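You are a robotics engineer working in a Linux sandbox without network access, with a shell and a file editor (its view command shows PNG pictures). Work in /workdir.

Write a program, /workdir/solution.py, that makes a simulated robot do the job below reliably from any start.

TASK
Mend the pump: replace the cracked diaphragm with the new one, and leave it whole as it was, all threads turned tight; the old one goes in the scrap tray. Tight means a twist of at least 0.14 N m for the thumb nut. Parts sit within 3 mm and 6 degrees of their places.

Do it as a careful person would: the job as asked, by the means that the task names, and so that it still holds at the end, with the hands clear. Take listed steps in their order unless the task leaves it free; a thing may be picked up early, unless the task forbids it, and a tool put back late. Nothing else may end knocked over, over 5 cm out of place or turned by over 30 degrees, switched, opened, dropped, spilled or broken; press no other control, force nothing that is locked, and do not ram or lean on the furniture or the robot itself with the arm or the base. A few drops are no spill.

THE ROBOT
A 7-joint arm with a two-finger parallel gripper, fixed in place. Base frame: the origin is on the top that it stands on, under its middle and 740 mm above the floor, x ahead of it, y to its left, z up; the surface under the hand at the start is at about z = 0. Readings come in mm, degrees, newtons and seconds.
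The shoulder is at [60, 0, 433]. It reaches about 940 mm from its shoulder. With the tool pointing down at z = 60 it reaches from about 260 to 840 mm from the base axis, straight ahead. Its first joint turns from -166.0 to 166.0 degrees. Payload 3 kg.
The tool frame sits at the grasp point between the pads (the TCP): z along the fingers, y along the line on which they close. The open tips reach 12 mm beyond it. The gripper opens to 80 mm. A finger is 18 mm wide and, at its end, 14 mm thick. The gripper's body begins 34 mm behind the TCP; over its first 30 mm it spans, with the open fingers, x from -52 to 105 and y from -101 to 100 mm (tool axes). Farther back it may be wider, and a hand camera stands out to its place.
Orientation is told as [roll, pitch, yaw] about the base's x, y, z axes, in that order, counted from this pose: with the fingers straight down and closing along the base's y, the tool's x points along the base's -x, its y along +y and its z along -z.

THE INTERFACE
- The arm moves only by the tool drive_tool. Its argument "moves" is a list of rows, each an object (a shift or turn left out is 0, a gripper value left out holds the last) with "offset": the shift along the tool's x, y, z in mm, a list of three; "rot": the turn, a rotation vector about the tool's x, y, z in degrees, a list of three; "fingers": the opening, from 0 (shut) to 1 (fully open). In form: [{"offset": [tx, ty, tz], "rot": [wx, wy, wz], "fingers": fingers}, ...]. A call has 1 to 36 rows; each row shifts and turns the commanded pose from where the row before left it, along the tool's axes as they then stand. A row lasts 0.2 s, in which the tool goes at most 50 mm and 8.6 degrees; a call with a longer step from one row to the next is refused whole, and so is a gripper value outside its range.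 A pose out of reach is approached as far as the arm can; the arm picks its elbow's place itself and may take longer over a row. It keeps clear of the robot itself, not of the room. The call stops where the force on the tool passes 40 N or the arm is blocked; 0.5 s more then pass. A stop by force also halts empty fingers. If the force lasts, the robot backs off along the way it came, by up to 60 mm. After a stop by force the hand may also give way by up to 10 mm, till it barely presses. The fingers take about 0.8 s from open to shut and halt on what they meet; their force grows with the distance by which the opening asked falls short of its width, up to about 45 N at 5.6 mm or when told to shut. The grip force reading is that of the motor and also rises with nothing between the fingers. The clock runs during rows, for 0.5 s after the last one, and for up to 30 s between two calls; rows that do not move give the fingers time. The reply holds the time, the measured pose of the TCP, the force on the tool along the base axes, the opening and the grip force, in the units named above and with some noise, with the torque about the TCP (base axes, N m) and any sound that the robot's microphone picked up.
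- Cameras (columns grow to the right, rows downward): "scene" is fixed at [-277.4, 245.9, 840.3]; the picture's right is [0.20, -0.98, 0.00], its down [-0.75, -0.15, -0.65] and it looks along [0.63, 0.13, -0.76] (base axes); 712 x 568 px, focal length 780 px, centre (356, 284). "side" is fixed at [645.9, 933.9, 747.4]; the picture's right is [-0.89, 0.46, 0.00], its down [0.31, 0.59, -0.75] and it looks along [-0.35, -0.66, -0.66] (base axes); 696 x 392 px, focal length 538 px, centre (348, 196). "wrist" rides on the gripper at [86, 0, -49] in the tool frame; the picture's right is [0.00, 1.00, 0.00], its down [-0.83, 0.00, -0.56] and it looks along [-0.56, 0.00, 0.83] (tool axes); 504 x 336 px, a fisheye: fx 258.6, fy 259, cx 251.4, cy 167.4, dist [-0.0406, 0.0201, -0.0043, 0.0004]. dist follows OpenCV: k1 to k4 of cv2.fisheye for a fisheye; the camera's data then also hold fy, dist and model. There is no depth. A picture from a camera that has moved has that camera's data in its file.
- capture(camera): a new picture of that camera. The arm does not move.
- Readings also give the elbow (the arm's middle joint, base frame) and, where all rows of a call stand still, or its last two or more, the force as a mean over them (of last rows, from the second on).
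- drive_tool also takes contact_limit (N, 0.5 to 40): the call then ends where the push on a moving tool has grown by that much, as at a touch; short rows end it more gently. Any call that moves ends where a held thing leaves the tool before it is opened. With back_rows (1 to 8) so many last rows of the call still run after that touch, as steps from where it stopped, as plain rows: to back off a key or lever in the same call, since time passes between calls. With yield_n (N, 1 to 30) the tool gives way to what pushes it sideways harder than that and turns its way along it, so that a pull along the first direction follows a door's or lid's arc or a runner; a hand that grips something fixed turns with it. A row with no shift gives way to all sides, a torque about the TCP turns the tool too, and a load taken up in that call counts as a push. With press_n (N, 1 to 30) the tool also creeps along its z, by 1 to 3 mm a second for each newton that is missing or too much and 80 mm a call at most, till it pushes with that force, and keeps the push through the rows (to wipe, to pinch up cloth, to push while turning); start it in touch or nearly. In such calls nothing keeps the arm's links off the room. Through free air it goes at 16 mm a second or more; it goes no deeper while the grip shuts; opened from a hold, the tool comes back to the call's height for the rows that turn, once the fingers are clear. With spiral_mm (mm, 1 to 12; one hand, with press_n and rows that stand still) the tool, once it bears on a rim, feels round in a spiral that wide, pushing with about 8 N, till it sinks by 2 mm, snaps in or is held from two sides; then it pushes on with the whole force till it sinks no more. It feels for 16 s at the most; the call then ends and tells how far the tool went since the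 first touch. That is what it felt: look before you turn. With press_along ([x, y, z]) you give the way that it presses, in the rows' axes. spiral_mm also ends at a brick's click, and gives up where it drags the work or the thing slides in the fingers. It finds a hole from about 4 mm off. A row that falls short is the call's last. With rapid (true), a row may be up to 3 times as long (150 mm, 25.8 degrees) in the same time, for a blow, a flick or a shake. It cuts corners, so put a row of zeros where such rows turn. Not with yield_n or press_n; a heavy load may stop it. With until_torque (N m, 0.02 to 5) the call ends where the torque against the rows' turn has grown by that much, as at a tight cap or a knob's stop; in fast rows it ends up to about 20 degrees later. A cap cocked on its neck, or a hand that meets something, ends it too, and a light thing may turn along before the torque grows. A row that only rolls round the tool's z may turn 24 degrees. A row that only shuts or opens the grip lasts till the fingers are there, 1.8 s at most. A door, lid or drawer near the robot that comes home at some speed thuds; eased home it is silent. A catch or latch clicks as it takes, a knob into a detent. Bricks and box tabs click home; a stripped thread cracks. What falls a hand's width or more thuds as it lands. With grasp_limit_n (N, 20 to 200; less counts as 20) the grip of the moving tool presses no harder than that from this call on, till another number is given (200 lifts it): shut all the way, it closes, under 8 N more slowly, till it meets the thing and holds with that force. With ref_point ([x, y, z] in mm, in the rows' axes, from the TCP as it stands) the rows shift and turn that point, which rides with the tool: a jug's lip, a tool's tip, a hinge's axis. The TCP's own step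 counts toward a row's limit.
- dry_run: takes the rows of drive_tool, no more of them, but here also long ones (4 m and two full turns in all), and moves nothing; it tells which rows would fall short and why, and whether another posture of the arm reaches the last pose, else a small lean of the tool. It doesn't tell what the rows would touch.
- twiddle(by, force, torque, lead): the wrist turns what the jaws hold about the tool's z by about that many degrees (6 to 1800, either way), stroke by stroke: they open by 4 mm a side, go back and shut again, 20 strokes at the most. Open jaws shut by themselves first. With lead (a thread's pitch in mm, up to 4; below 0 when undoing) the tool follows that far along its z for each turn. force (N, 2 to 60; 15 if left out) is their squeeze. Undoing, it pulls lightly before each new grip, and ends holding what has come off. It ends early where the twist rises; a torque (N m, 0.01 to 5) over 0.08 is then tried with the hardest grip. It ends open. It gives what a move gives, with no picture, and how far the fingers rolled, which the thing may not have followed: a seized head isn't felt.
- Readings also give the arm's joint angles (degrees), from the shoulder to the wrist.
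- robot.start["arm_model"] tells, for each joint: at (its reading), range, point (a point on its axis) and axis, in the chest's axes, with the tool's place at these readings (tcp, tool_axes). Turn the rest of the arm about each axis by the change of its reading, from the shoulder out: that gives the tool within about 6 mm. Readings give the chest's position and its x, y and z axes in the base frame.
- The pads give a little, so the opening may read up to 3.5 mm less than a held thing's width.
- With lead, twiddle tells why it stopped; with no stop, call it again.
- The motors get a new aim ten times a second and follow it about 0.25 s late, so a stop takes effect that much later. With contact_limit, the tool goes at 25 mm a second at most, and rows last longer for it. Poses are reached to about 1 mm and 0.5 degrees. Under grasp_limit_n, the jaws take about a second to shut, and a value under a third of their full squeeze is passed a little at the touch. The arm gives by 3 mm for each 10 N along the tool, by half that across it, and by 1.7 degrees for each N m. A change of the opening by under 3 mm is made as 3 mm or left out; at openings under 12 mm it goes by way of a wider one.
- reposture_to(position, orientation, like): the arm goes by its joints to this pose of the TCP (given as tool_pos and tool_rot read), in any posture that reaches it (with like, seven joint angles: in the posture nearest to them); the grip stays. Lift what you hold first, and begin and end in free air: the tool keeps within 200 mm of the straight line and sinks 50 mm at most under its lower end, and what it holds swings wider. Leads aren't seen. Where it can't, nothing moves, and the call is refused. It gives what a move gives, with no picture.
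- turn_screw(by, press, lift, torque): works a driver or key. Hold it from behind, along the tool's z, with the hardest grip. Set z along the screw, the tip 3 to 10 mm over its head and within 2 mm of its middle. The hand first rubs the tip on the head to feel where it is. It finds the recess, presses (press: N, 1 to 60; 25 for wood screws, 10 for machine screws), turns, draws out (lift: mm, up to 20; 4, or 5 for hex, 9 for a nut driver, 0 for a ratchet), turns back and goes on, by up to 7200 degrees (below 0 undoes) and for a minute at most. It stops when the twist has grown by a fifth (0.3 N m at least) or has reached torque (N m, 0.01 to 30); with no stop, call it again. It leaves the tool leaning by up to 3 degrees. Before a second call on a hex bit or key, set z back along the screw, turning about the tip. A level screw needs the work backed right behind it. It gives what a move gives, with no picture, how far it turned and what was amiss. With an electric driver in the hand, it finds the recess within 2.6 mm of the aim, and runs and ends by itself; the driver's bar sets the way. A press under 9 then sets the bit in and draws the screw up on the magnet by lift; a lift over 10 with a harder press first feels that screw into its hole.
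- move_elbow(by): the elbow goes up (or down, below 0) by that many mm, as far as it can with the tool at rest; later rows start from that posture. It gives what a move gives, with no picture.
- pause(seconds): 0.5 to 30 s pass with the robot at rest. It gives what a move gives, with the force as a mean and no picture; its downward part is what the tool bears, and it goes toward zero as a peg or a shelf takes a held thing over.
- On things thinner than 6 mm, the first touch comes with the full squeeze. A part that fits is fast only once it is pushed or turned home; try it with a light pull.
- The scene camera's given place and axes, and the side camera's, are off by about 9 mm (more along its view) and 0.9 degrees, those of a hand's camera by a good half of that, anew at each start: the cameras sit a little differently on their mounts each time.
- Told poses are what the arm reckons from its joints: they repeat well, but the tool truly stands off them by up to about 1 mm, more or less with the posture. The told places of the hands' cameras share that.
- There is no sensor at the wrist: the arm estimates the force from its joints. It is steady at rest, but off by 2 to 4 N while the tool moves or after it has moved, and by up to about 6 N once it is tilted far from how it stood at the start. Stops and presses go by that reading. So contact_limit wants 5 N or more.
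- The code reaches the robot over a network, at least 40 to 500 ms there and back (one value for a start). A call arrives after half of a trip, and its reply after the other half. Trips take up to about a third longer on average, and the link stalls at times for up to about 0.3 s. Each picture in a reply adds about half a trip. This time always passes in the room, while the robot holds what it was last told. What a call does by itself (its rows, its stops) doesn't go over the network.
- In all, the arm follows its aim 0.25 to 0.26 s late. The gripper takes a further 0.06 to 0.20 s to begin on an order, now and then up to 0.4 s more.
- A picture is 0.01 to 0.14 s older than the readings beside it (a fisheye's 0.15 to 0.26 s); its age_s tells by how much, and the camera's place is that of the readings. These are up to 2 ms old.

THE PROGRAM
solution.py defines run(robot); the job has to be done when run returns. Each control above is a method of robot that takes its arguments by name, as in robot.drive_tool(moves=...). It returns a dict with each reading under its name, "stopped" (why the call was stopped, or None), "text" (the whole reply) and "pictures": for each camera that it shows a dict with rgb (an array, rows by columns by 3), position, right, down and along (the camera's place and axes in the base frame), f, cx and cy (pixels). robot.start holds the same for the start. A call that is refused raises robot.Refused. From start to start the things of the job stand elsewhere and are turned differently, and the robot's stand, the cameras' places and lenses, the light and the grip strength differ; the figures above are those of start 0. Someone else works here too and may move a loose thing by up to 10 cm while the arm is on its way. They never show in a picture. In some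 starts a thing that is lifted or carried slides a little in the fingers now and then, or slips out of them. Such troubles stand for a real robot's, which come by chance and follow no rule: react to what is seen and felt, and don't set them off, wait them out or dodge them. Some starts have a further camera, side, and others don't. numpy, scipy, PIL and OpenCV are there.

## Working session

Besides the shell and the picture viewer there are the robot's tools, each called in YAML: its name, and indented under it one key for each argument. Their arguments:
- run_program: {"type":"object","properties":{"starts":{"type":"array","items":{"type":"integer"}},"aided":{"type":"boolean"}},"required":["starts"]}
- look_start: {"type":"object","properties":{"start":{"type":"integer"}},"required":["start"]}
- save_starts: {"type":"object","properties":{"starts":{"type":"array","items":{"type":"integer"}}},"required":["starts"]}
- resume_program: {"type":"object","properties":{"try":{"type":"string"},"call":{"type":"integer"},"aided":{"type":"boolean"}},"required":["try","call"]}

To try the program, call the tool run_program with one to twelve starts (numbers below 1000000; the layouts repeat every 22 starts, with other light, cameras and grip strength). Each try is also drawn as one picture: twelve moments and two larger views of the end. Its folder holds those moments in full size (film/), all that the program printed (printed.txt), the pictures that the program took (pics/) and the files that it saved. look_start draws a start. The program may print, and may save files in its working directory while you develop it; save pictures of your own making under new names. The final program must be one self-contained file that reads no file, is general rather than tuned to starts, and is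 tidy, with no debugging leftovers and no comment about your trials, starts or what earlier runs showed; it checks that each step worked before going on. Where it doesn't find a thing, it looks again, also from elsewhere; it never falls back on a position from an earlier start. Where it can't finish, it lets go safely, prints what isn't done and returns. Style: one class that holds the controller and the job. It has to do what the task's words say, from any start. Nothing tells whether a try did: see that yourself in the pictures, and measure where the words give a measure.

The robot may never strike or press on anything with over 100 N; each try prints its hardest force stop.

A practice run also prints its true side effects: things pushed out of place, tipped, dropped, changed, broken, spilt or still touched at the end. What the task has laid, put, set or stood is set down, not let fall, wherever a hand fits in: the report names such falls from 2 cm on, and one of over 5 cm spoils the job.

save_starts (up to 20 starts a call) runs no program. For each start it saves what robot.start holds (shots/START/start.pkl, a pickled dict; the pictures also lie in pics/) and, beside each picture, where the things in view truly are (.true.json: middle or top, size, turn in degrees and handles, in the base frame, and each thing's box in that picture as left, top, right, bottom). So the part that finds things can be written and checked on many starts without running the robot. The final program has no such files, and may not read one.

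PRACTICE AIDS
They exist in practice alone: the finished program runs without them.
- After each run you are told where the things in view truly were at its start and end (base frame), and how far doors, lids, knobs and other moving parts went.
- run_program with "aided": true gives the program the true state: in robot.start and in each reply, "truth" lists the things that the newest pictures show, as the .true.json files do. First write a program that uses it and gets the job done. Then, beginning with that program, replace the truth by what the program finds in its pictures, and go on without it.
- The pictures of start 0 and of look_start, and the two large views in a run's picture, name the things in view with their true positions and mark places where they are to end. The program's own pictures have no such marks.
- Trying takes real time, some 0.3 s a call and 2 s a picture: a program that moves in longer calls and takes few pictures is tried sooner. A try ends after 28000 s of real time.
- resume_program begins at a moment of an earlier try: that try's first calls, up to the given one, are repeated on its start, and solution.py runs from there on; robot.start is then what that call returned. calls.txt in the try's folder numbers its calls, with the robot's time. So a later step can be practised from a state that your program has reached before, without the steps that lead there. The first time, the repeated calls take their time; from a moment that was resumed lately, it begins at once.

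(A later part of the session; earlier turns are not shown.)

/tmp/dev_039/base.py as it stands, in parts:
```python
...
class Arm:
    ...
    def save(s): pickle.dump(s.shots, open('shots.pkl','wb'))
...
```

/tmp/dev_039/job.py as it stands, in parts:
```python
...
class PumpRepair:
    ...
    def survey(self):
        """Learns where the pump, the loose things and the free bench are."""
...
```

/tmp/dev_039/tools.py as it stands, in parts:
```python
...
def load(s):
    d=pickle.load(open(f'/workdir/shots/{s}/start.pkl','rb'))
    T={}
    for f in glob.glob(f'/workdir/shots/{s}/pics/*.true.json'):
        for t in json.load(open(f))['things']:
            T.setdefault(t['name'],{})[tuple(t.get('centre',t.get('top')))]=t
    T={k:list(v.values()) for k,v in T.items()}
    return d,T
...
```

```bash
cd /workdir && cat dev/motion.py; cat dev/dbg.py; cat dev/build.sh
```

```text
# ---------------------------------------------------------------- ways for the hand

SHOULDER = np.array([60.0, 0.0, 433.0])
CRUISE, LOFTY = 190.0, 380.0             # heights of the TCP for crossing the bench and for looking over it
WRIST_MIDDLE, WRIST_SPAN = -45.0, 136.0  # the middle of the last joint's range, and how far it goes either way
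ARM_RADIUS = 66.0


def azimuth(place):
    return bearing(place[:2] - SHOULDER[:2])


def easy_yaw(place):
    """The tool's yaw that puts the last joint in the middle of its range."""
    return azimuth(place) - WRIST_MIDDLE


def wrist_strain(pose):
    """How far from the middle of its range a pose puts the last joint."""
    return wrap(yaw_of(pose) - easy_yaw(pose[:3, 3]))


def wrist_offset(pose):
    """How far out from the shoulder the wrist is, and how far above it."""
    wrist = apply(pose, (0, 0, -210)) - SHOULDER
    return math.hypot(*wrist[:2]) - 88, wrist[2]


def forearm(pose):
    """The middles of balls that about cover the wrist and the forearm, which bulges to its left."""
    hub, axis = apply(pose, (0, 0, -210)), pose[:3, 2]
    span, out = math.dist(hub, SHOULDER), unit(hub - SHOULDER)
    along = min(326.0, (326 ** 2 - 430 ** 2 + span ** 2) / (2 * span))
    back = unit(SHOULDER + along * out + (80 + math.sqrt(326 ** 2 - along ** 2)) * unit(UP - out[2] * out) - hub)
    left = unit(np.cross(axis, back))
    wrist = hub + 88 * np.cross(left, axis)
    return np.array([hub - 25 * axis, wrist, wrist + 70 * left, wrist + 100 * back + 55 * left,
                     wrist + 200 * back + 20 * left])


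def raised(pose, z):
    """The pose at another height, drawn away from the base as far as the folded elbow needs."""
    pose = shifted(pose, (z - pose[2, 3]) * UP)
    out, up = wrist_offset(pose)
    return shifted(pose, polar(max(0.0, math.sqrt(max(0.0, 205 ** 2 - up ** 2)) - out), azimuth(pose[:3, 3])))


def way_down(pose, top, step=40):
    """Poses from a height down to a pose."""
    return [raised(pose, z) for z in np.arange(top, max(60, pose[2, 3] + 4), -step)] + [pose]


def backed(tool, by):
    """The tool's pose, drawn back along its fingers."""
    return tool @ frame(-by * UP)


def rows_along(poses, strain, step, swing=8.4):
    """Rows that lead through the poses, turning the way that keeps the last joint in its range."""
    rows, last = [], poses[0]
    strains = [strain + wrap(wrist_strain(last) - strain)] + [wrist_strain(pose) for pose in poses[1:]]
    for start, goal, turn in zip(poses, poses[1:], np.diff(strains)):
        turn += wrap(azimuth(goal[:3, 3]) - azimuth(start[:3, 3]))
        rest, way = turn_between(frame(turn=turn * UP) @ start, goal), goal[:3, 3] - start[:3, 3]
        count = max(1, math.ceil(max(np.linalg.norm(way) / step, (abs(turn) + np.linalg.norm(rest)) / swing)))
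        for share in np.arange(1, count + 1) / count:
            pose = frame(turn=share * turn * UP) @ start @ frame(turn=share * rest)
            pose[:3, 3] = start[:3, 3] + share * way
            rows.append({'offset': (inverse(last) @ pose)[:3, 3].tolist(), 'rot': turn_between(last, pose).tolist()})
            last = pose
    return rows


def roll(by, lead=0.0):
    """Rows that roll the tool round its z, following a thread's lead."""
    count = max(1, math.ceil(abs(by) / 24))
    return [{'rot': [0, 0, by / count], 'offset': [0, 0, lead * by / count / 360]}] * count




import pickle, traceback, time
CLUMSY = 0.0
class Dbg(PumpRepair):
    def __init__(self, robot):
        self.logf = open('log.txt', 'w'); self.shots = []; self.depth = 0; self.drops = 0; self.rng = np.random.default_rng(sum(int(np.asarray(p['rgb'], float).sum()) for p in robot.start['pictures'].values()))
        super().__init__(robot)
    def log(self, *a):
        print(f"{self.reply['time']:.0f}", ' ' * self.depth + ' '.join(str(x) for x in a), file=self.logf, flush=True)
    def reachable(self, pose, *further):
        ok = super().reachable(pose, *further)
        if not ok:
            self.nos = getattr(self, 'nos', 0) + 1
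            if self.nos % 40 == 20: self.log('NO', self.nos, _d(pose), self.robot.dry_run(moves=self.rows_to([*self.way_to(pose), *further], 150, 40))['text'][:200])
        return ok
    lastw = None
    def fingers(self, opening):
        super().fingers(opening)
        if opening == 0: self.lastw = self.width
    def look(self):
        c = self.robot.capture(camera='wrist'); p = c['pictures']['wrist']
        view = make_view(p); view.pose = view.pose @ self.mount; view.hand = [(hand(self.width), self.tool)]
        q = {k: v for k, v in p.items() if k != 'rgb'}; q['png'] = cv2.imencode('.png', np.asarray(p['rgb']))[1]
        self.shots.append(dict(tag=f"{self.reply['time']:.0f}s", pic=q, tool=self.tool, w=self.width, mount=self.mount, pump=self.pump, truth=c.get('truth'),
                               poses=[i.pose for i in self.things], held=self.held and [i is self.held for i in self.things].index(True), names=[i.name for i in self.things], bare=self.valve.body is BARE_VALVE, grip=self.grip, limits=self.ground is not None and (self.ground, self.walls)))
        view.n = len(self.shots) - 1
        return view
    def stands_firm(self, lug):
        def yaw():
            T = [t for t in self.robot.capture(camera='wrist').get('truth') or [] if 'nut' in t['name']]
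            t = min(T, key=lambda t: math.dist(t['centre'][:2], self.on_thread(lug, 0)[:2, 3]), default=None)
            return t and (round(t['yaw']), t['centre'][2])
        a = yaw(); self.felt = [], []; r = super().stands_firm(lug)
        self.log('FIRM', r, a, yaw(), lug, *self.felt); return r
    def drive(self, rows, trust=0.5, **o):
        if CLUMSY and self.held is not None and not o and len(rows) > 4 and not any('fingers' in x for x in rows) and abs(rows[0].get('rot', [0, 0, 0])[2]) < 10 and self.rng.random() < CLUMSY and self.drops < 5:
            k = self.rng.integers(0, min(len(rows), 30) - 1); rows = [dict(x) for x in rows[:k + 3]] + [{}] * 2; rows[k]['fingers'] = (self.width + 8) / 80
            super().drive(rows, trust); super().drive([{'fingers': 0}]); self.log('CLUMSY', self.held.name, self.reply['tool_pos']); self.drops += 1
            return False
        ok = super().drive(rows, trust, **o); r = self.reply
        if rows == [{'rot': [0, 0, 12]}]: self.felt[0].append(r['wrist_torque'][2]); self.felt[1].append(self.width)
        why = (r['stopped'] or 'SHORT').replace('the force on the tool', 'F').replace('stopped in ', '')
        if not ok: self.log('!', r['tool_pos'], round(r['tool_rot'][2]), 'w', r['gripper_width'], 'q', round(r['joint angles'][2]), round(r['joint angles'][6]), why[:20] if 'changed' in why or 'torque' in why else why[:60])
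        for k in r:
            if 'sound' in k or 'hear' in k or 'micro' in k: self.log('SOUND', r[k])
        return ok
def _d(x):
    if isinstance(x, np.ndarray) and x.shape == (4, 4): return f"({x[0,3]:.1f},{x[1,3]:.1f},{x[2,3]:.1f} y{yaw_of(x):.1f} t{min(tilt_of(x),180-tilt_of(x)) if tilt_of(x)>150 else tilt_of(x):.1f}{'v' if tilt_of(x)>150 else ''})"
    if isinstance(x, np.ndarray): return str(x.round().astype(int).tolist())
    if hasattr(x, 'name'): return x.name.split()[0]
    if hasattr(x, 'score'): return f"{x.score:.2f}{_d(x.pose)}"
    if isinstance(x, tuple): return ' '.join(map(_d, x))
    if isinstance(x, float): return f'{x:.0f}'
    if isinstance(x, list) and x and hasattr(x[0], 'colour'): return ''.join(map(_d, x))
    if hasattr(x, 'colour'): return f"#{getattr(x,'n','')}"
    return '' if x is None or callable(x) or isinstance(x, list) else str(x)
def _wrap(name, top):
    f = getattr(PumpRepair, name)
    def g(self, *a, **k):
        if top: self.log(name, *map(_d, a)); self.depth += 1
        try: r = f(self, *a, **k)
        finally: self.depth -= top
        more = ''
        if name == 'measure_grip': more = f"#{len(self.shots)-1} {_d(self.grip)} w{self.width}"
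        if name == 'pull_test': more = f"F {self.reply['ft_force'][2]} z {self.tool[2,3]}"
        if name == 'survey': more = f"{_d(self.pump)} mount {self.mount[:3,3].round(1)}"
        if name == 'tighten': more = str(r)
        if name == 'pick' and not r: more = f'w{self.lastw}'
        if name == 'dropped' and not r: return r
        if name == 'locate': more = _d(a[0].pose)
        if name == 'at_home': more = _d(self.lastfit)
        if not top or more or r is False: self.log(name + '=', *([] if top else map(_d, a)), _d(r), more)
        return r
    setattr(Dbg, name, g)
for _n in 'turn_over survey unscrew bring pick park scrap thread_on screw_on start_nut tighten unwind set_down withdraw'.split(): _wrap(_n, 1)
for _n in 'locate recognise measure_grip best_grip at_home pull_test dropped'.split(): _wrap(_n, 0)
_fit = fit
def fit(*a, **k):
    Dbg.lastfit = _fit(*a, **k); return Dbg.lastfit
def run(robot):
    job = Dbg(robot)
    try: job.work()
    except Exception: traceback.print_exc(file=job.logf); print(traceback.format_exc()[-300:])
    finally: job.logf.flush(); pickle.dump(job.shots, open('shots.pkl', 'wb'))
cd /workdir
cat dev/geom.py dev/solid.py dev/parts.py dev/sight.py dev/motion.py dev/job.py > solution.py
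if [ "$1" = dev ]; then cat dev/dbg.py >> solution.py; else printf '\n\ndef run(robot):\n    PumpRepair(robot).work()\n' >> solution.py; fi
python3 -c "import solution"
```

```bash
cd /workdir && python3 - <<'E'
import json,glob
from PIL import Image
fs=sorted(glob.glob('runs/040_start240/pics/*_wrist.png'))
W=Image.new('RGB',(504*3,336*3))
for i,f in enumerate(fs):
    W.paste(Image.open(f),(504*(i%3),336*(i//3)))
    j=json.load(open(f[:-4]+'.json'))
    print(f, j.get('position'), j.get('along'))
W.paste(Image.open('runs/040_start240/pics/000_scene.png').resize((421,336)),(504,672))
W.paste(Image.open('runs/040_start240/pics/000_side.png').resize((504,284)),(1008,672))
W.save('v/240_all.png')
E
```

```text
runs/040_start240/pics/000_wrist.png [-339.2, 322.7, 451.7] [0.5624, 0.0004, -0.8268]
runs/040_start240/pics/007_wrist.png [-116.2, 434.5, 429.2] [0.5611, 0.0724, -0.8246]
runs/040_start240/pics/009_wrist.png [21.3, 377.2, 429.7] [-0.3428, 0.4471, -0.8262]
runs/040_start240/pics/012_wrist.png [1.7, 524.5, 429.5] [-0.2171, -0.5196, -0.8263]
runs/040_start240/pics/018_wrist.png [1.9, 524.4, 429.5] [-0.2184, -0.5193, -0.8262]
runs/040_start240/pics/025_wrist.png [1.9, 524.4, 429.5] [-0.2184, -0.5193, -0.8262]
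runs/040_start240/pics/032_wrist.png [3.5, 524.3, 429.1] [-0.2228, -0.5172, -0.8264]
```

View /workdir/v/240_all.png

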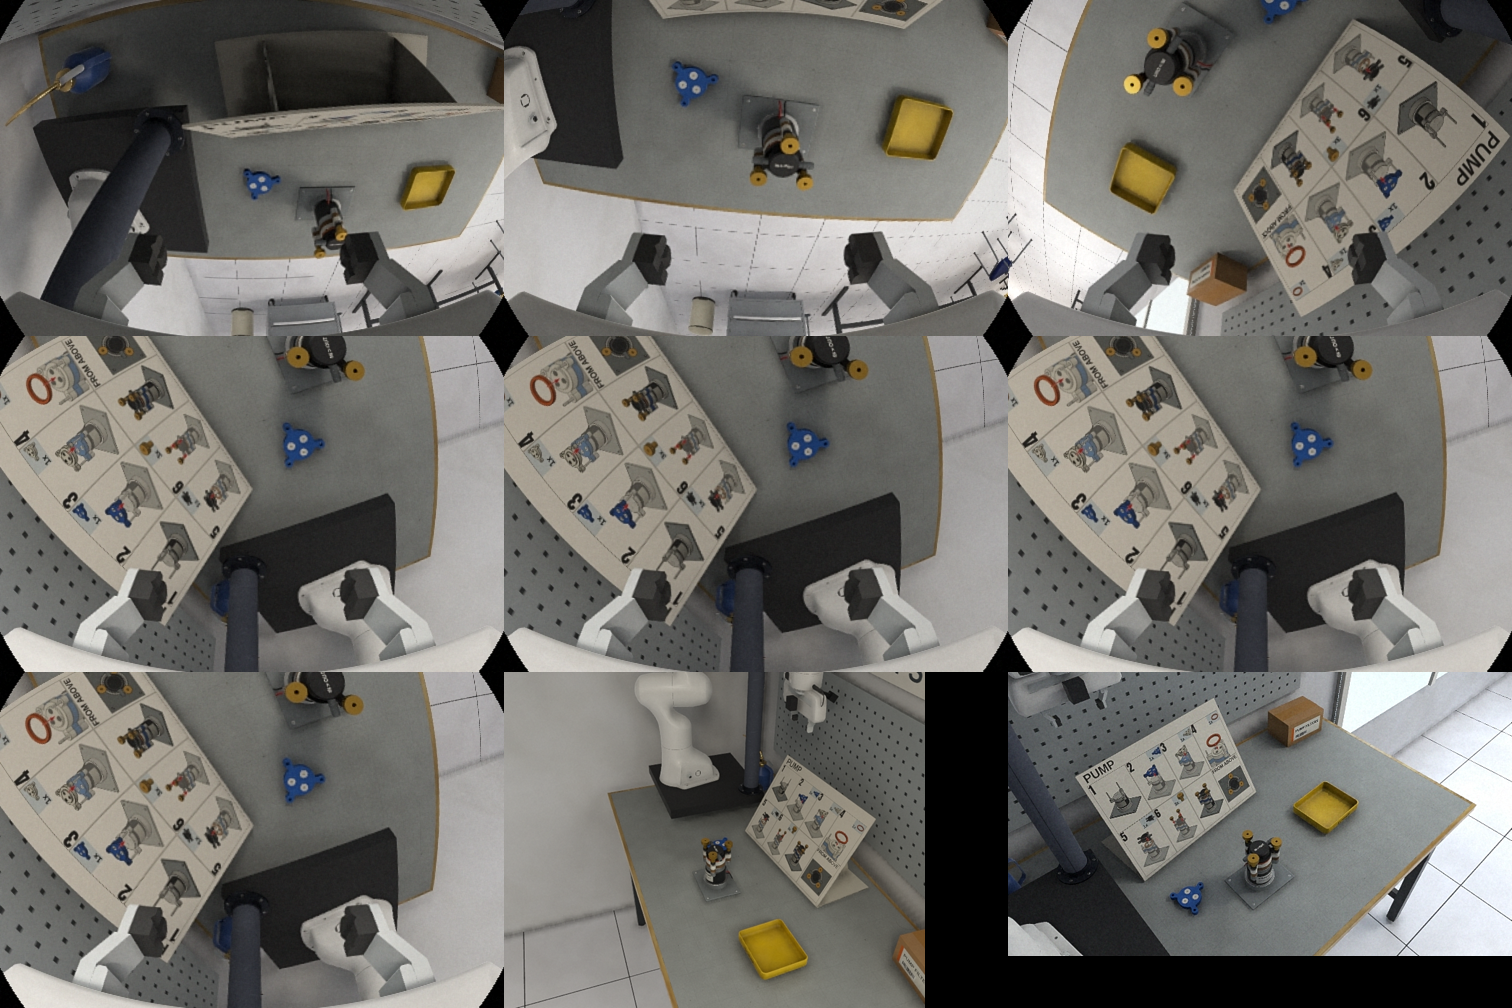

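```bash
cd /workdir && cat dev/res.py; cat > /tmp/probe_tail.py <<'E'


class Probe(PumpRepair):
    n = 0
    def drive(self, rows, trust=0.5, **o):
        ok = super().drive(rows, trust, **o)
        r = self.reply
        self.n += 1
        print(self.n, len(rows), ok, r['tool_pos'], r['tool_rot'], r['joint angles'], r['stopped'], '|', r['text'][:400].replace('\n', ' / '), file=self.f, flush=True)
        if self.n > 9:
            raise SystemExit
        return ok


def run(robot):
    job = Probe(robot)
    job.f = open('log.txt', 'w')
    print(robot.start['tool_pos'], robot.start['tool_rot'], robot.start['joint angles'], robot.start['arm_model'], file=job.f)
    try:
        job.survey()
    except SystemExit:
        pass
E
cat dev/geom.py dev/solid.py dev/parts.py dev/sight.py dev/motion.py dev/job.py /tmp/probe_tail.py > solution.py
```

```text
"""res.py 'python body' RUN:SHOT ... -> appends a resume harness to solution.py; the state is chosen by the robot's time"""
import sys,pickle,textwrap
body=sys.argv[1]; L=lambda x: None if x is None else x.round(4).tolist(); sts=[]
for a in sys.argv[2:]:
    run,i=a.split(':'); s=pickle.load(open(f'/workdir/runs/{run}/shots.pkl','rb'))[int(i)]
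    sts.append(dict(t=float(s['tag'][:-1]),pump=L(s['pump']),mount=L(s['mount']),poses=[L(p) for p in s['poses']],limits=[L(x) for x in s['limits']],bare=s.get('bare')))
open('/workdir/solution.py','a').write(f'''
_STS = {sts!r}
def _work(self):
    _ST = min(_STS, key=lambda s: abs(s['t'] - self.reply['time']))
    A = lambda x: None if x is None else np.array(x)
    self.pump, self.mount = A(_ST['pump']), A(_ST['mount']); self.ground, self.walls = map(A, _ST['limits'])
    for t, p in zip(self.things, _ST['poses']): t.pose = A(p)
    if _ST['bare']: self.valve.body = BARE_VALVE
    try:
{textwrap.indent(body,"        ")}
    except RuntimeError as e: print(e)
    self.withdraw()
Dbg.work = _work
''')
```

run_program:
  starts: [240]

```text
start 240: the program ran to its end; ended at 17 s after 15 calls; force stops 0; side effects: none; picture: runs/041_start240/film.png
truly, at the start (base frame, mm): new diaphragm middle [12.0, 347.0, 6.0], turned 13.0 degrees; valve plate middle [75.0, 500.0, 100.0], turned 90.0 degrees; pump head middle [75.0, 500.0, 121.0], turned 90.0 degrees; thumb nut middle [45.0, 500.0, 131.0], turned 90.0 degrees; thumb nut middle [105.0, 465.0, 131.0], turned 90.0 degrees; thumb nut middle [105.0, 535.0, 131.0], turned 90.0 degrees; cracked diaphragm middle [75.0, 500.0, 86.0], turned 90.0 degrees; scrap top [35.0, 800.0, 4.0], turned 93.0 degrees; leaflet middle [-222.0, 478.0, 133.0], turned 97.0 degrees
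truly, at the end (base frame, mm): new diaphragm middle [12.0, 347.0, 6.0], turned 13.0 degrees; valve plate middle [75.0, 500.0, 100.0], turned 90.0 degrees; pump head middle [75.0, 500.0, 121.0], turned 90.0 degrees; thumb nut middle [45.0, 500.0, 131.0], turned 90.0 degrees; thumb nut middle [105.0, 465.0, 131.0], turned 90.0 degrees; thumb nut middle [105.0, 535.0, 131.0], turned 90.0 degrees; cracked diaphragm middle [75.0, 500.0, 86.0], turned 90.0 degrees; scrap top [35.0, 800.0, 4.0], turned 93.0 degrees; leaflet middle [-222.0, 478.0, 133.0], turned 97.0 degrees
```

```bash
cd /workdir && cp /tmp/solution_039.py solution.py; cat runs/041_start240/log.txt
```

```text
[-253.7, 322.5, 402.3] [0.0, 0.0, 0.0] [72.3, -28.7, 58.1, 138.1, 27.8, 61.1, 112.6] {'at': [72.27, -28.73, 58.12, 138.12, 27.82, 61.07, 112.61], 'range': [[-164.0, 164.0], [-99.0, 99.0], [-164.0, 164.0], [6.0, 174.0], [-164.0, 164.0], [-33.0, 179.0], [-209.0, 119.0]], 'point': [[60.0, 0.0, 0.0], [60.0, 0.0, 0.0], [13.7, -144.7, 277.1], [-41.4, -87.0, 298.1], [-219.8, 241.1, 176.3], [-219.8, 241.1, 176.3], [-253.7, 322.3, 69.4]], 'axis': [[0.0, 0.0, 1.0], [-0.9525, 0.3045, 0.0], [-0.1464, -0.4579, 0.8769], [-0.7297, -0.5485, -0.4082], [-0.3369, 0.808, -0.4834], [-0.9231, -0.3846, 0.0004], [-0.0005, 0.0002, -1.0]], 'slides': [False, False, False, False, False, False, False], 'tcp': [-253.8, 322.3, -30.6], 'tool_axes': [[-1.0, -0.0002, 0.0005], [-0.0002, 1.0, 0.0002], [-0.0005, 0.0002, -1.0]]}
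1 10 False [-79.8, 418.1, 391.1] [0.0, 0.0, 5.7] [16.9, -81.7, 68.3, 135.3, 68.6, 98.9, 52.6] None | time: 4.8 / tool_pos: [-79.8, 418.1, 391.1] / tool_rot: [0.0, 0.0, 5.7] / ft_force: [-1.3, -3.5, -2.3] / wrist_torque: [0.24, -0.18, -0.02] / gripper_width: 79.9 / grip_force: 0.0 / joint angles: [16.9, -81.7, 68.3, 135.3, 68.6, 98.9, 52.6] / elbow: [-257.0, -16.2, 508.9] / out of reach, approached as far as the arm can: row 5 (row 5: the arm would meet the robot's body; short by 22.0 mm and 1.0 degrees) / joints all
2 6 False [-63.4, 427.9, 389.7] [-0.3, 0.0, 6.3] [9.2, -91.9, 66.3, 133.7, 74.3, 108.6, 47.1] None | time: 6.0 / tool_pos: [-63.4, 427.9, 389.7] / tool_rot: [-0.3, 0.0, 6.3] / ft_force: [-1.6, -3.0, -0.9] / wrist_torque: [0.16, -0.21, 0.09] / gripper_width: 79.9 / grip_force: 0.0 / joint angles: [9.2, -91.9, 66.3, 133.7, 74.3, 108.6, 47.1] / elbow: [-265.0, 24.1, 456.0] / out of reach, approached as far as the arm can: row 1 (row 1: the arm would meet the robot's body; short by 20.0 mm and 1.0 degrees) / joints allo
3 2 True [-62.8, 428.0, 380.4] [-0.3, -0.1, 6.3] [9.7, -92.3, 67.4, 134.4, 75.2, 107.7, 47.2] None | time: 7.0 / tool_pos: [-62.8, 428.0, 380.4] / tool_rot: [-0.3, -0.1, 6.3] / ft_force: [-1.0, -2.4, -0.1] / wrist_torque: [0.1, -0.03, 0.3] / gripper_width: 79.9 / grip_force: 0.0 / joint angles: [9.7, -92.3, 67.4, 134.4, 75.2, 107.7, 47.2] / elbow: [-265.0, 21.0, 451.8] / joints allow a turn about the tool's z of: [70.0, 0.0] / chest position: [-0.0, 0.2, 432.9] / chest axes: [[1.0, 0.0, 0.0], [0.0, 1.0, 0.0], [0.0, 0.
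4 5 False [-32.3, 444.4, 380.0] [0.1, 0.2, 6.9] [2.1, -97.7, 66.0, 133.0, 79.1, 112.8, 41.6] None | time: 8.3 / tool_pos: [-32.3, 444.4, 380.0] / tool_rot: [0.1, 0.2, 6.9] / ft_force: [-1.7, -4.3, -0.9] / wrist_torque: [0.37, -0.2, -0.02] / gripper_width: 79.9 / grip_force: 0.0 / joint angles: [2.1, -97.7, 66.0, 133.0, 79.1, 112.8, 41.6] / elbow: [-259.8, 63.9, 424.0] / out of reach, approached as far as the arm can: row 1 (row 1: the arm would meet the robot's body; short by 10.0 mm and 0.0 degrees) / joints allow
5 6 True [-32.4, 444.8, 379.8] [0.2, -0.1, 127.3] [2.4, -96.6, 66.4, 132.9, 78.5, 111.9, -78.6] None | time: 10.2 / tool_pos: [-32.4, 444.8, 379.8] / tool_rot: [0.2, -0.1, 127.3] / ft_force: [-1.1, -1.9, 0.0] / wrist_torque: [0.24, -0.22, 0.11] / gripper_width: 79.9 / grip_force: 0.0 / joint angles: [2.4, -96.6, 66.4, 132.9, 78.5, 111.9, -78.6] / elbow: [-261.0, 61.9, 430.1] / joints allow a turn about the tool's z of: [190.0, -10.0] / chest position: [-0.0, 0.2, 432.9] / chest axes: [[1.0, 0.0, 0.0], [0.0, 1.0, 0.0], [
6 6 True [-32.5, 444.6, 379.9] [-0.2, -0.1, -112.6] [2.6, -96.3, 66.5, 133.0, 78.4, 111.5, -198.6] None | time: 12.1 / tool_pos: [-32.5, 444.6, 379.9] / tool_rot: [-0.2, -0.1, -112.6] / ft_force: [-0.5, -2.9, -0.7] / wrist_torque: [0.31, -0.02, 0.19] / gripper_width: 79.9 / grip_force: 0.0 / joint angles: [2.6, -96.3, 66.5, 133.0, 78.4, 111.5, -198.6] / elbow: [-261.0, 61.2, 430.9] / joints allow a turn about the tool's z of: [310.0, 0.0] / chest position: [-0.0, 0.2, 432.9] / chest axes: [[1.0, 0.0, 0.0], [0.0, 1.0, 0.0],
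7 7 False [-32.6, 444.6, 379.9] [-0.2, -0.1, -112.8] [2.6, -96.3, 66.5, 133.0, 78.4, 111.6, -198.4] None | time: 14.5 / tool_pos: [-32.6, 444.6, 379.9] / tool_rot: [-0.2, -0.1, -112.8] / ft_force: [-0.6, -3.0, -0.8] / wrist_torque: [0.33, -0.02, 0.19] / gripper_width: 79.9 / grip_force: 0.0 / joint angles: [2.6, -96.3, 66.5, 133.0, 78.4, 111.6, -198.4] / elbow: [-261.0, 61.2, 430.9] / out of reach, approached as far as the arm can: row 1 (row 1: the arm would meet the robot's body; short by 41.0 mm and 1.0 degrees) / join
8 7 False [-32.6, 444.6, 379.9] [-0.2, -0.1, -112.8] [2.6, -96.3, 66.5, 133.0, 78.4, 111.6, -198.4] None | time: 15.2 / tool_pos: [-32.6, 444.6, 379.9] / tool_rot: [-0.2, -0.1, -112.8] / ft_force: [-0.4, -2.9, -0.8] / wrist_torque: [0.31, 0.0, 0.2] / gripper_width: 79.9 / grip_force: 0.1 / joint angles: [2.6, -96.3, 66.5, 133.0, 78.4, 111.6, -198.4] / elbow: [-261.0, 61.2, 430.9] / out of reach, approached as far as the arm can: row 1 (row 1: the arm would meet the robot's body; short by 41.0 mm and 1.0 degrees) / joints 
9 2 True [-32.6, 444.6, 379.9] [-0.2, -0.1, -112.8] [2.6, -96.3, 66.5, 133.0, 78.4, 111.6, -198.4] None | time: 16.2 / tool_pos: [-32.6, 444.6, 379.9] / tool_rot: [-0.2, -0.1, -112.8] / ft_force: [-0.4, -3.0, -0.7] / wrist_torque: [0.31, 0.0, 0.19] / gripper_width: 79.9 / grip_force: 0.1 / joint angles: [2.6, -96.3, 66.5, 133.0, 78.4, 111.6, -198.4] / elbow: [-261.0, 61.2, 430.9] / joints allow a turn about the tool's z of: [310.0, 0.0] / chest position: [-0.0, 0.2, 432.9] / chest axes: [[1.0, 0.0, 0.0], [0.0, 1.0, 0.0], [
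10 7 False [-32.6, 444.6, 379.9] [-0.2, -0.1, -112.8] [2.6, -96.3, 66.5, 133.0, 78.4, 111.6, -198.4] None | time: 17.0 / tool_pos: [-32.6, 444.6, 379.9] / tool_rot: [-0.2, -0.1, -112.8] / ft_force: [-0.5, -2.8, -0.6] / wrist_torque: [0.3, 0.0, 0.2] / gripper_width: 79.9 / grip_force: 0.0 / joint angles: [2.6, -96.3, 66.5, 133.0, 78.4, 111.6, -198.4] / elbow: [-261.0, 61.2, 430.9] / out of reach, approached as far as the arm can: row 1 (row 1: the arm would meet the robot's body; short by 41.0 mm and 1.0 degrees) / joints a
```

```bash
cd /workdir && awk '$4!="drive_tool"' runs/040_start231/calls.txt | tr '\n' ';' | cut -c1-3000; echo; ls runs/040_start231/pics | grep png | tr '\n' ' '; tail -60 runs/040_start231/calls.txt | tr '\n' ';'
```

```text
2 4.5 s capture;4 6.7 s capture;6 8.9 s capture;8 12.9 s capture;10 17.1 s capture;12 21.3 s capture;31 95.7 s capture;32 96.1 s dry_run;34 100.0 s capture;36 102.0 s capture;43 111.0 s capture;62 181.7 s capture;63 182.1 s dry_run;65 185.7 s capture;67 187.7 s capture;74 196.5 s capture;93 266.7 s capture;94 267.1 s dry_run;98 275.7 s capture;100 277.7 s capture;102 280.8 s capture;104 282.8 s capture;105 285.0 s dry_run;108 290.8 s capture;113 297.5 s capture;114 313.6 s dry_run;116 317.4 s capture;118 319.4 s capture;125 328.4 s capture;127 330.4 s capture;129 333.4 s capture;130 333.8 s dry_run;133 336.6 s capture;138 343.4 s capture;139 343.9 s dry_run;141 346.6 s capture;143 348.6 s capture;150 357.6 s capture;152 359.6 s capture;153 360.0 s dry_run;156 364.4 s capture;161 372.1 s capture;162 372.6 s dry_run;164 375.6 s capture;166 377.6 s capture;173 386.6 s capture;175 388.7 s capture;176 389.1 s dry_run;179 393.1 s capture;185 405.6 s capture;186 406.0 s capture;187 406.8 s dry_run;189 411.8 s capture;196 422.3 s capture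;198 423.7 s capture;200 426.9 s capture;201 427.4 s dry_run;204 434.1 s reposture_to;206 437.6 s capture;211 444.2 s capture;213 447.2 s capture;222 460.6 s capture;224 464.9 s capture;226 467.0 s capture;228 469.3 s capture;229 469.7 s dry_run;232 474.2 s capture;237 480.9 s capture;239 484.1 s capture;248 496.7 s capture;250 501.0 s capture;252 503.2 s capture;254 504.9 s capture;256 509.3 s capture;258 511.5 s capture;260 513.7 s capture;261 514.1 s dry_run;264 518.9 s capture;269 525.6 s capture;271 529.1 s capture;280 541.3 s capture;282 543.0 s capture;284 545.2 s capture;286 547.5 s capture;287 548.0 s dry_run;290 552.3 s capture;296 562.6 s capture;318 637.2 s capture;319 637.6 s dry_run;322 642.7 s capture;330 652.6 s capture;332 654.6 s capture;334 657.5 s capture;336 659.5 s capture;338 662.8 s capture;340 664.8 s capture;342 668.4 s capture;344 670.6 s capture;346 672.8 s capture;348 678.4 s capture;350 680.4 s capture;352 688.3 s reposture_to;

000_scene.png 000_side.png 000_wrist.png 002_wrist.png 005_wrist.png 007_wrist.png 010_wrist.png 012_wrist.png 015_wrist.png 046_wrist.png 050_wrist.png 052_wrist.png 060_wrist.png 086_wrist.png 089_wrist.png 092_wrist.png 099_wrist.png 123_wrist.png 129_wrist.png 131_wrist.png 133_wrist.png 136_wrist.png 140_wrist.png 145_wrist.png 150_wrist.png 152_wrist.png 159_wrist.png 162_wrist.png 164_wrist.png 168_wrist.png 173_wrist.png 176_wrist.png 179_wrist.png 186_wrist.png 188_wrist.png 192_wrist.png 198_wrist.png 201_wrist.png 203_wrist.png 210_wrist.png 213_wrist.png 217_wrist.png 223_wrist.png 224_wrist.png 228_wrist.png 235_wrist.png 237_wrist.png 239_wrist.png 246_wrist.png 251_wrist.png 253_wrist.png 263_wrist.png 265_wrist.png 267_wrist.png 269_wrist.png 273_wrist.png 278_wrist.png 281_wrist.png 290_wrist.png 292_wrist.png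 294_wrist.png 296_wrist.png 298_wrist.png 301_wrist.png 303_wrist.png 307_wrist.png 312_wrist.png 314_wrist.png 324_wrist.png 326_wrist.png 328_wrist.png 330_wrist.png 334_wrist.png 340_wrist.png 365_wrist.png 369_wrist.png 377_wrist.png 379_wrist.png 381_wrist.png 383_wrist.png 385_wrist.png 387_wrist.png 390_wrist.png 392_wrist.png 394_wrist.png 396_wrist.png 398_wrist.png 295 562.4 s drive_tool;296 562.6 s capture;297 564.0 s drive_tool;298 565.3 s drive_tool;299 567.5 s drive_tool;300 570.2 s drive_tool;301 571.1 s drive_tool;302 572.4 s drive_tool;303 573.5 s drive_tool;304 576.8 s drive_tool;305 577.9 s drive_tool;306 583.5 s drive_tool;307 589.0 s drive_tool;308 594.5 s drive_tool;309 600.3 s drive_tool;310 605.8 s drive_tool;311 611.5 s drive_tool;312 616.9 s drive_tool;313 622.6 s drive_tool;314 628.3 s drive_tool;315 633.8 s drive_tool;316 634.9 s drive_tool;317 637.0 s drive_tool;318 637.2 s capture;319 637.6 s dry_run;320 639.0 s drive_tool;321 642.5 s drive_tool;322 642.7 s capture;323 644.2 s drive_tool;324 646.0 s drive_tool;325 647.3 s drive_tool;326 648.6 s drive_tool;327 650.2 s drive_tool;328 651.3 s drive_tool;329 652.4 s drive_tool;330 652.6 s capture;331 654.4 s drive_tool;332 654.6 s capture;333 657.3 s drive_tool;334 657.5 s capture;335 659.3 s drive_tool;336 659.5 s capture;337 662.7 s drive_tool;338 662.8 s capture;339 664.6 s drive_tool;340 664.8 s capture;341 668.2 s drive_tool;342 668.4 s capture;343 670.4 s drive_tool;344 670.6 s capture;345 672.6 s drive_tool;346 672.8 s capture;347 678.2 s drive_tool;348 678.4 s capture;349 680.2 s drive_tool;350 680.4 s capture;351 687.0 s drive_tool;352 688.3 s reposture_to;353 692.8 s drive_tool;354 693.9 s drive_tool;
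```

```bash
cd /workdir && python3 - <<'E'
import json,glob
from PIL import Image, ImageDraw
fs=sorted(glob.glob('runs/040_start231/pics/*_wrist.png'))[-16:]
W=Image.new('RGB',(504*4,336*4))
for i,f in enumerate(fs):
    im=Image.open(f).convert('RGB'); j=json.load(open(f[:-4]+'.json'))
    ImageDraw.Draw(im).text((5,5),f[-13:-10]+str(j['position']),fill=(255,255,0))
    W.paste(im,(504*(i%4),336*(i//4)))
W.save('v/231_end.png')
E
```

```text
(no output)
```

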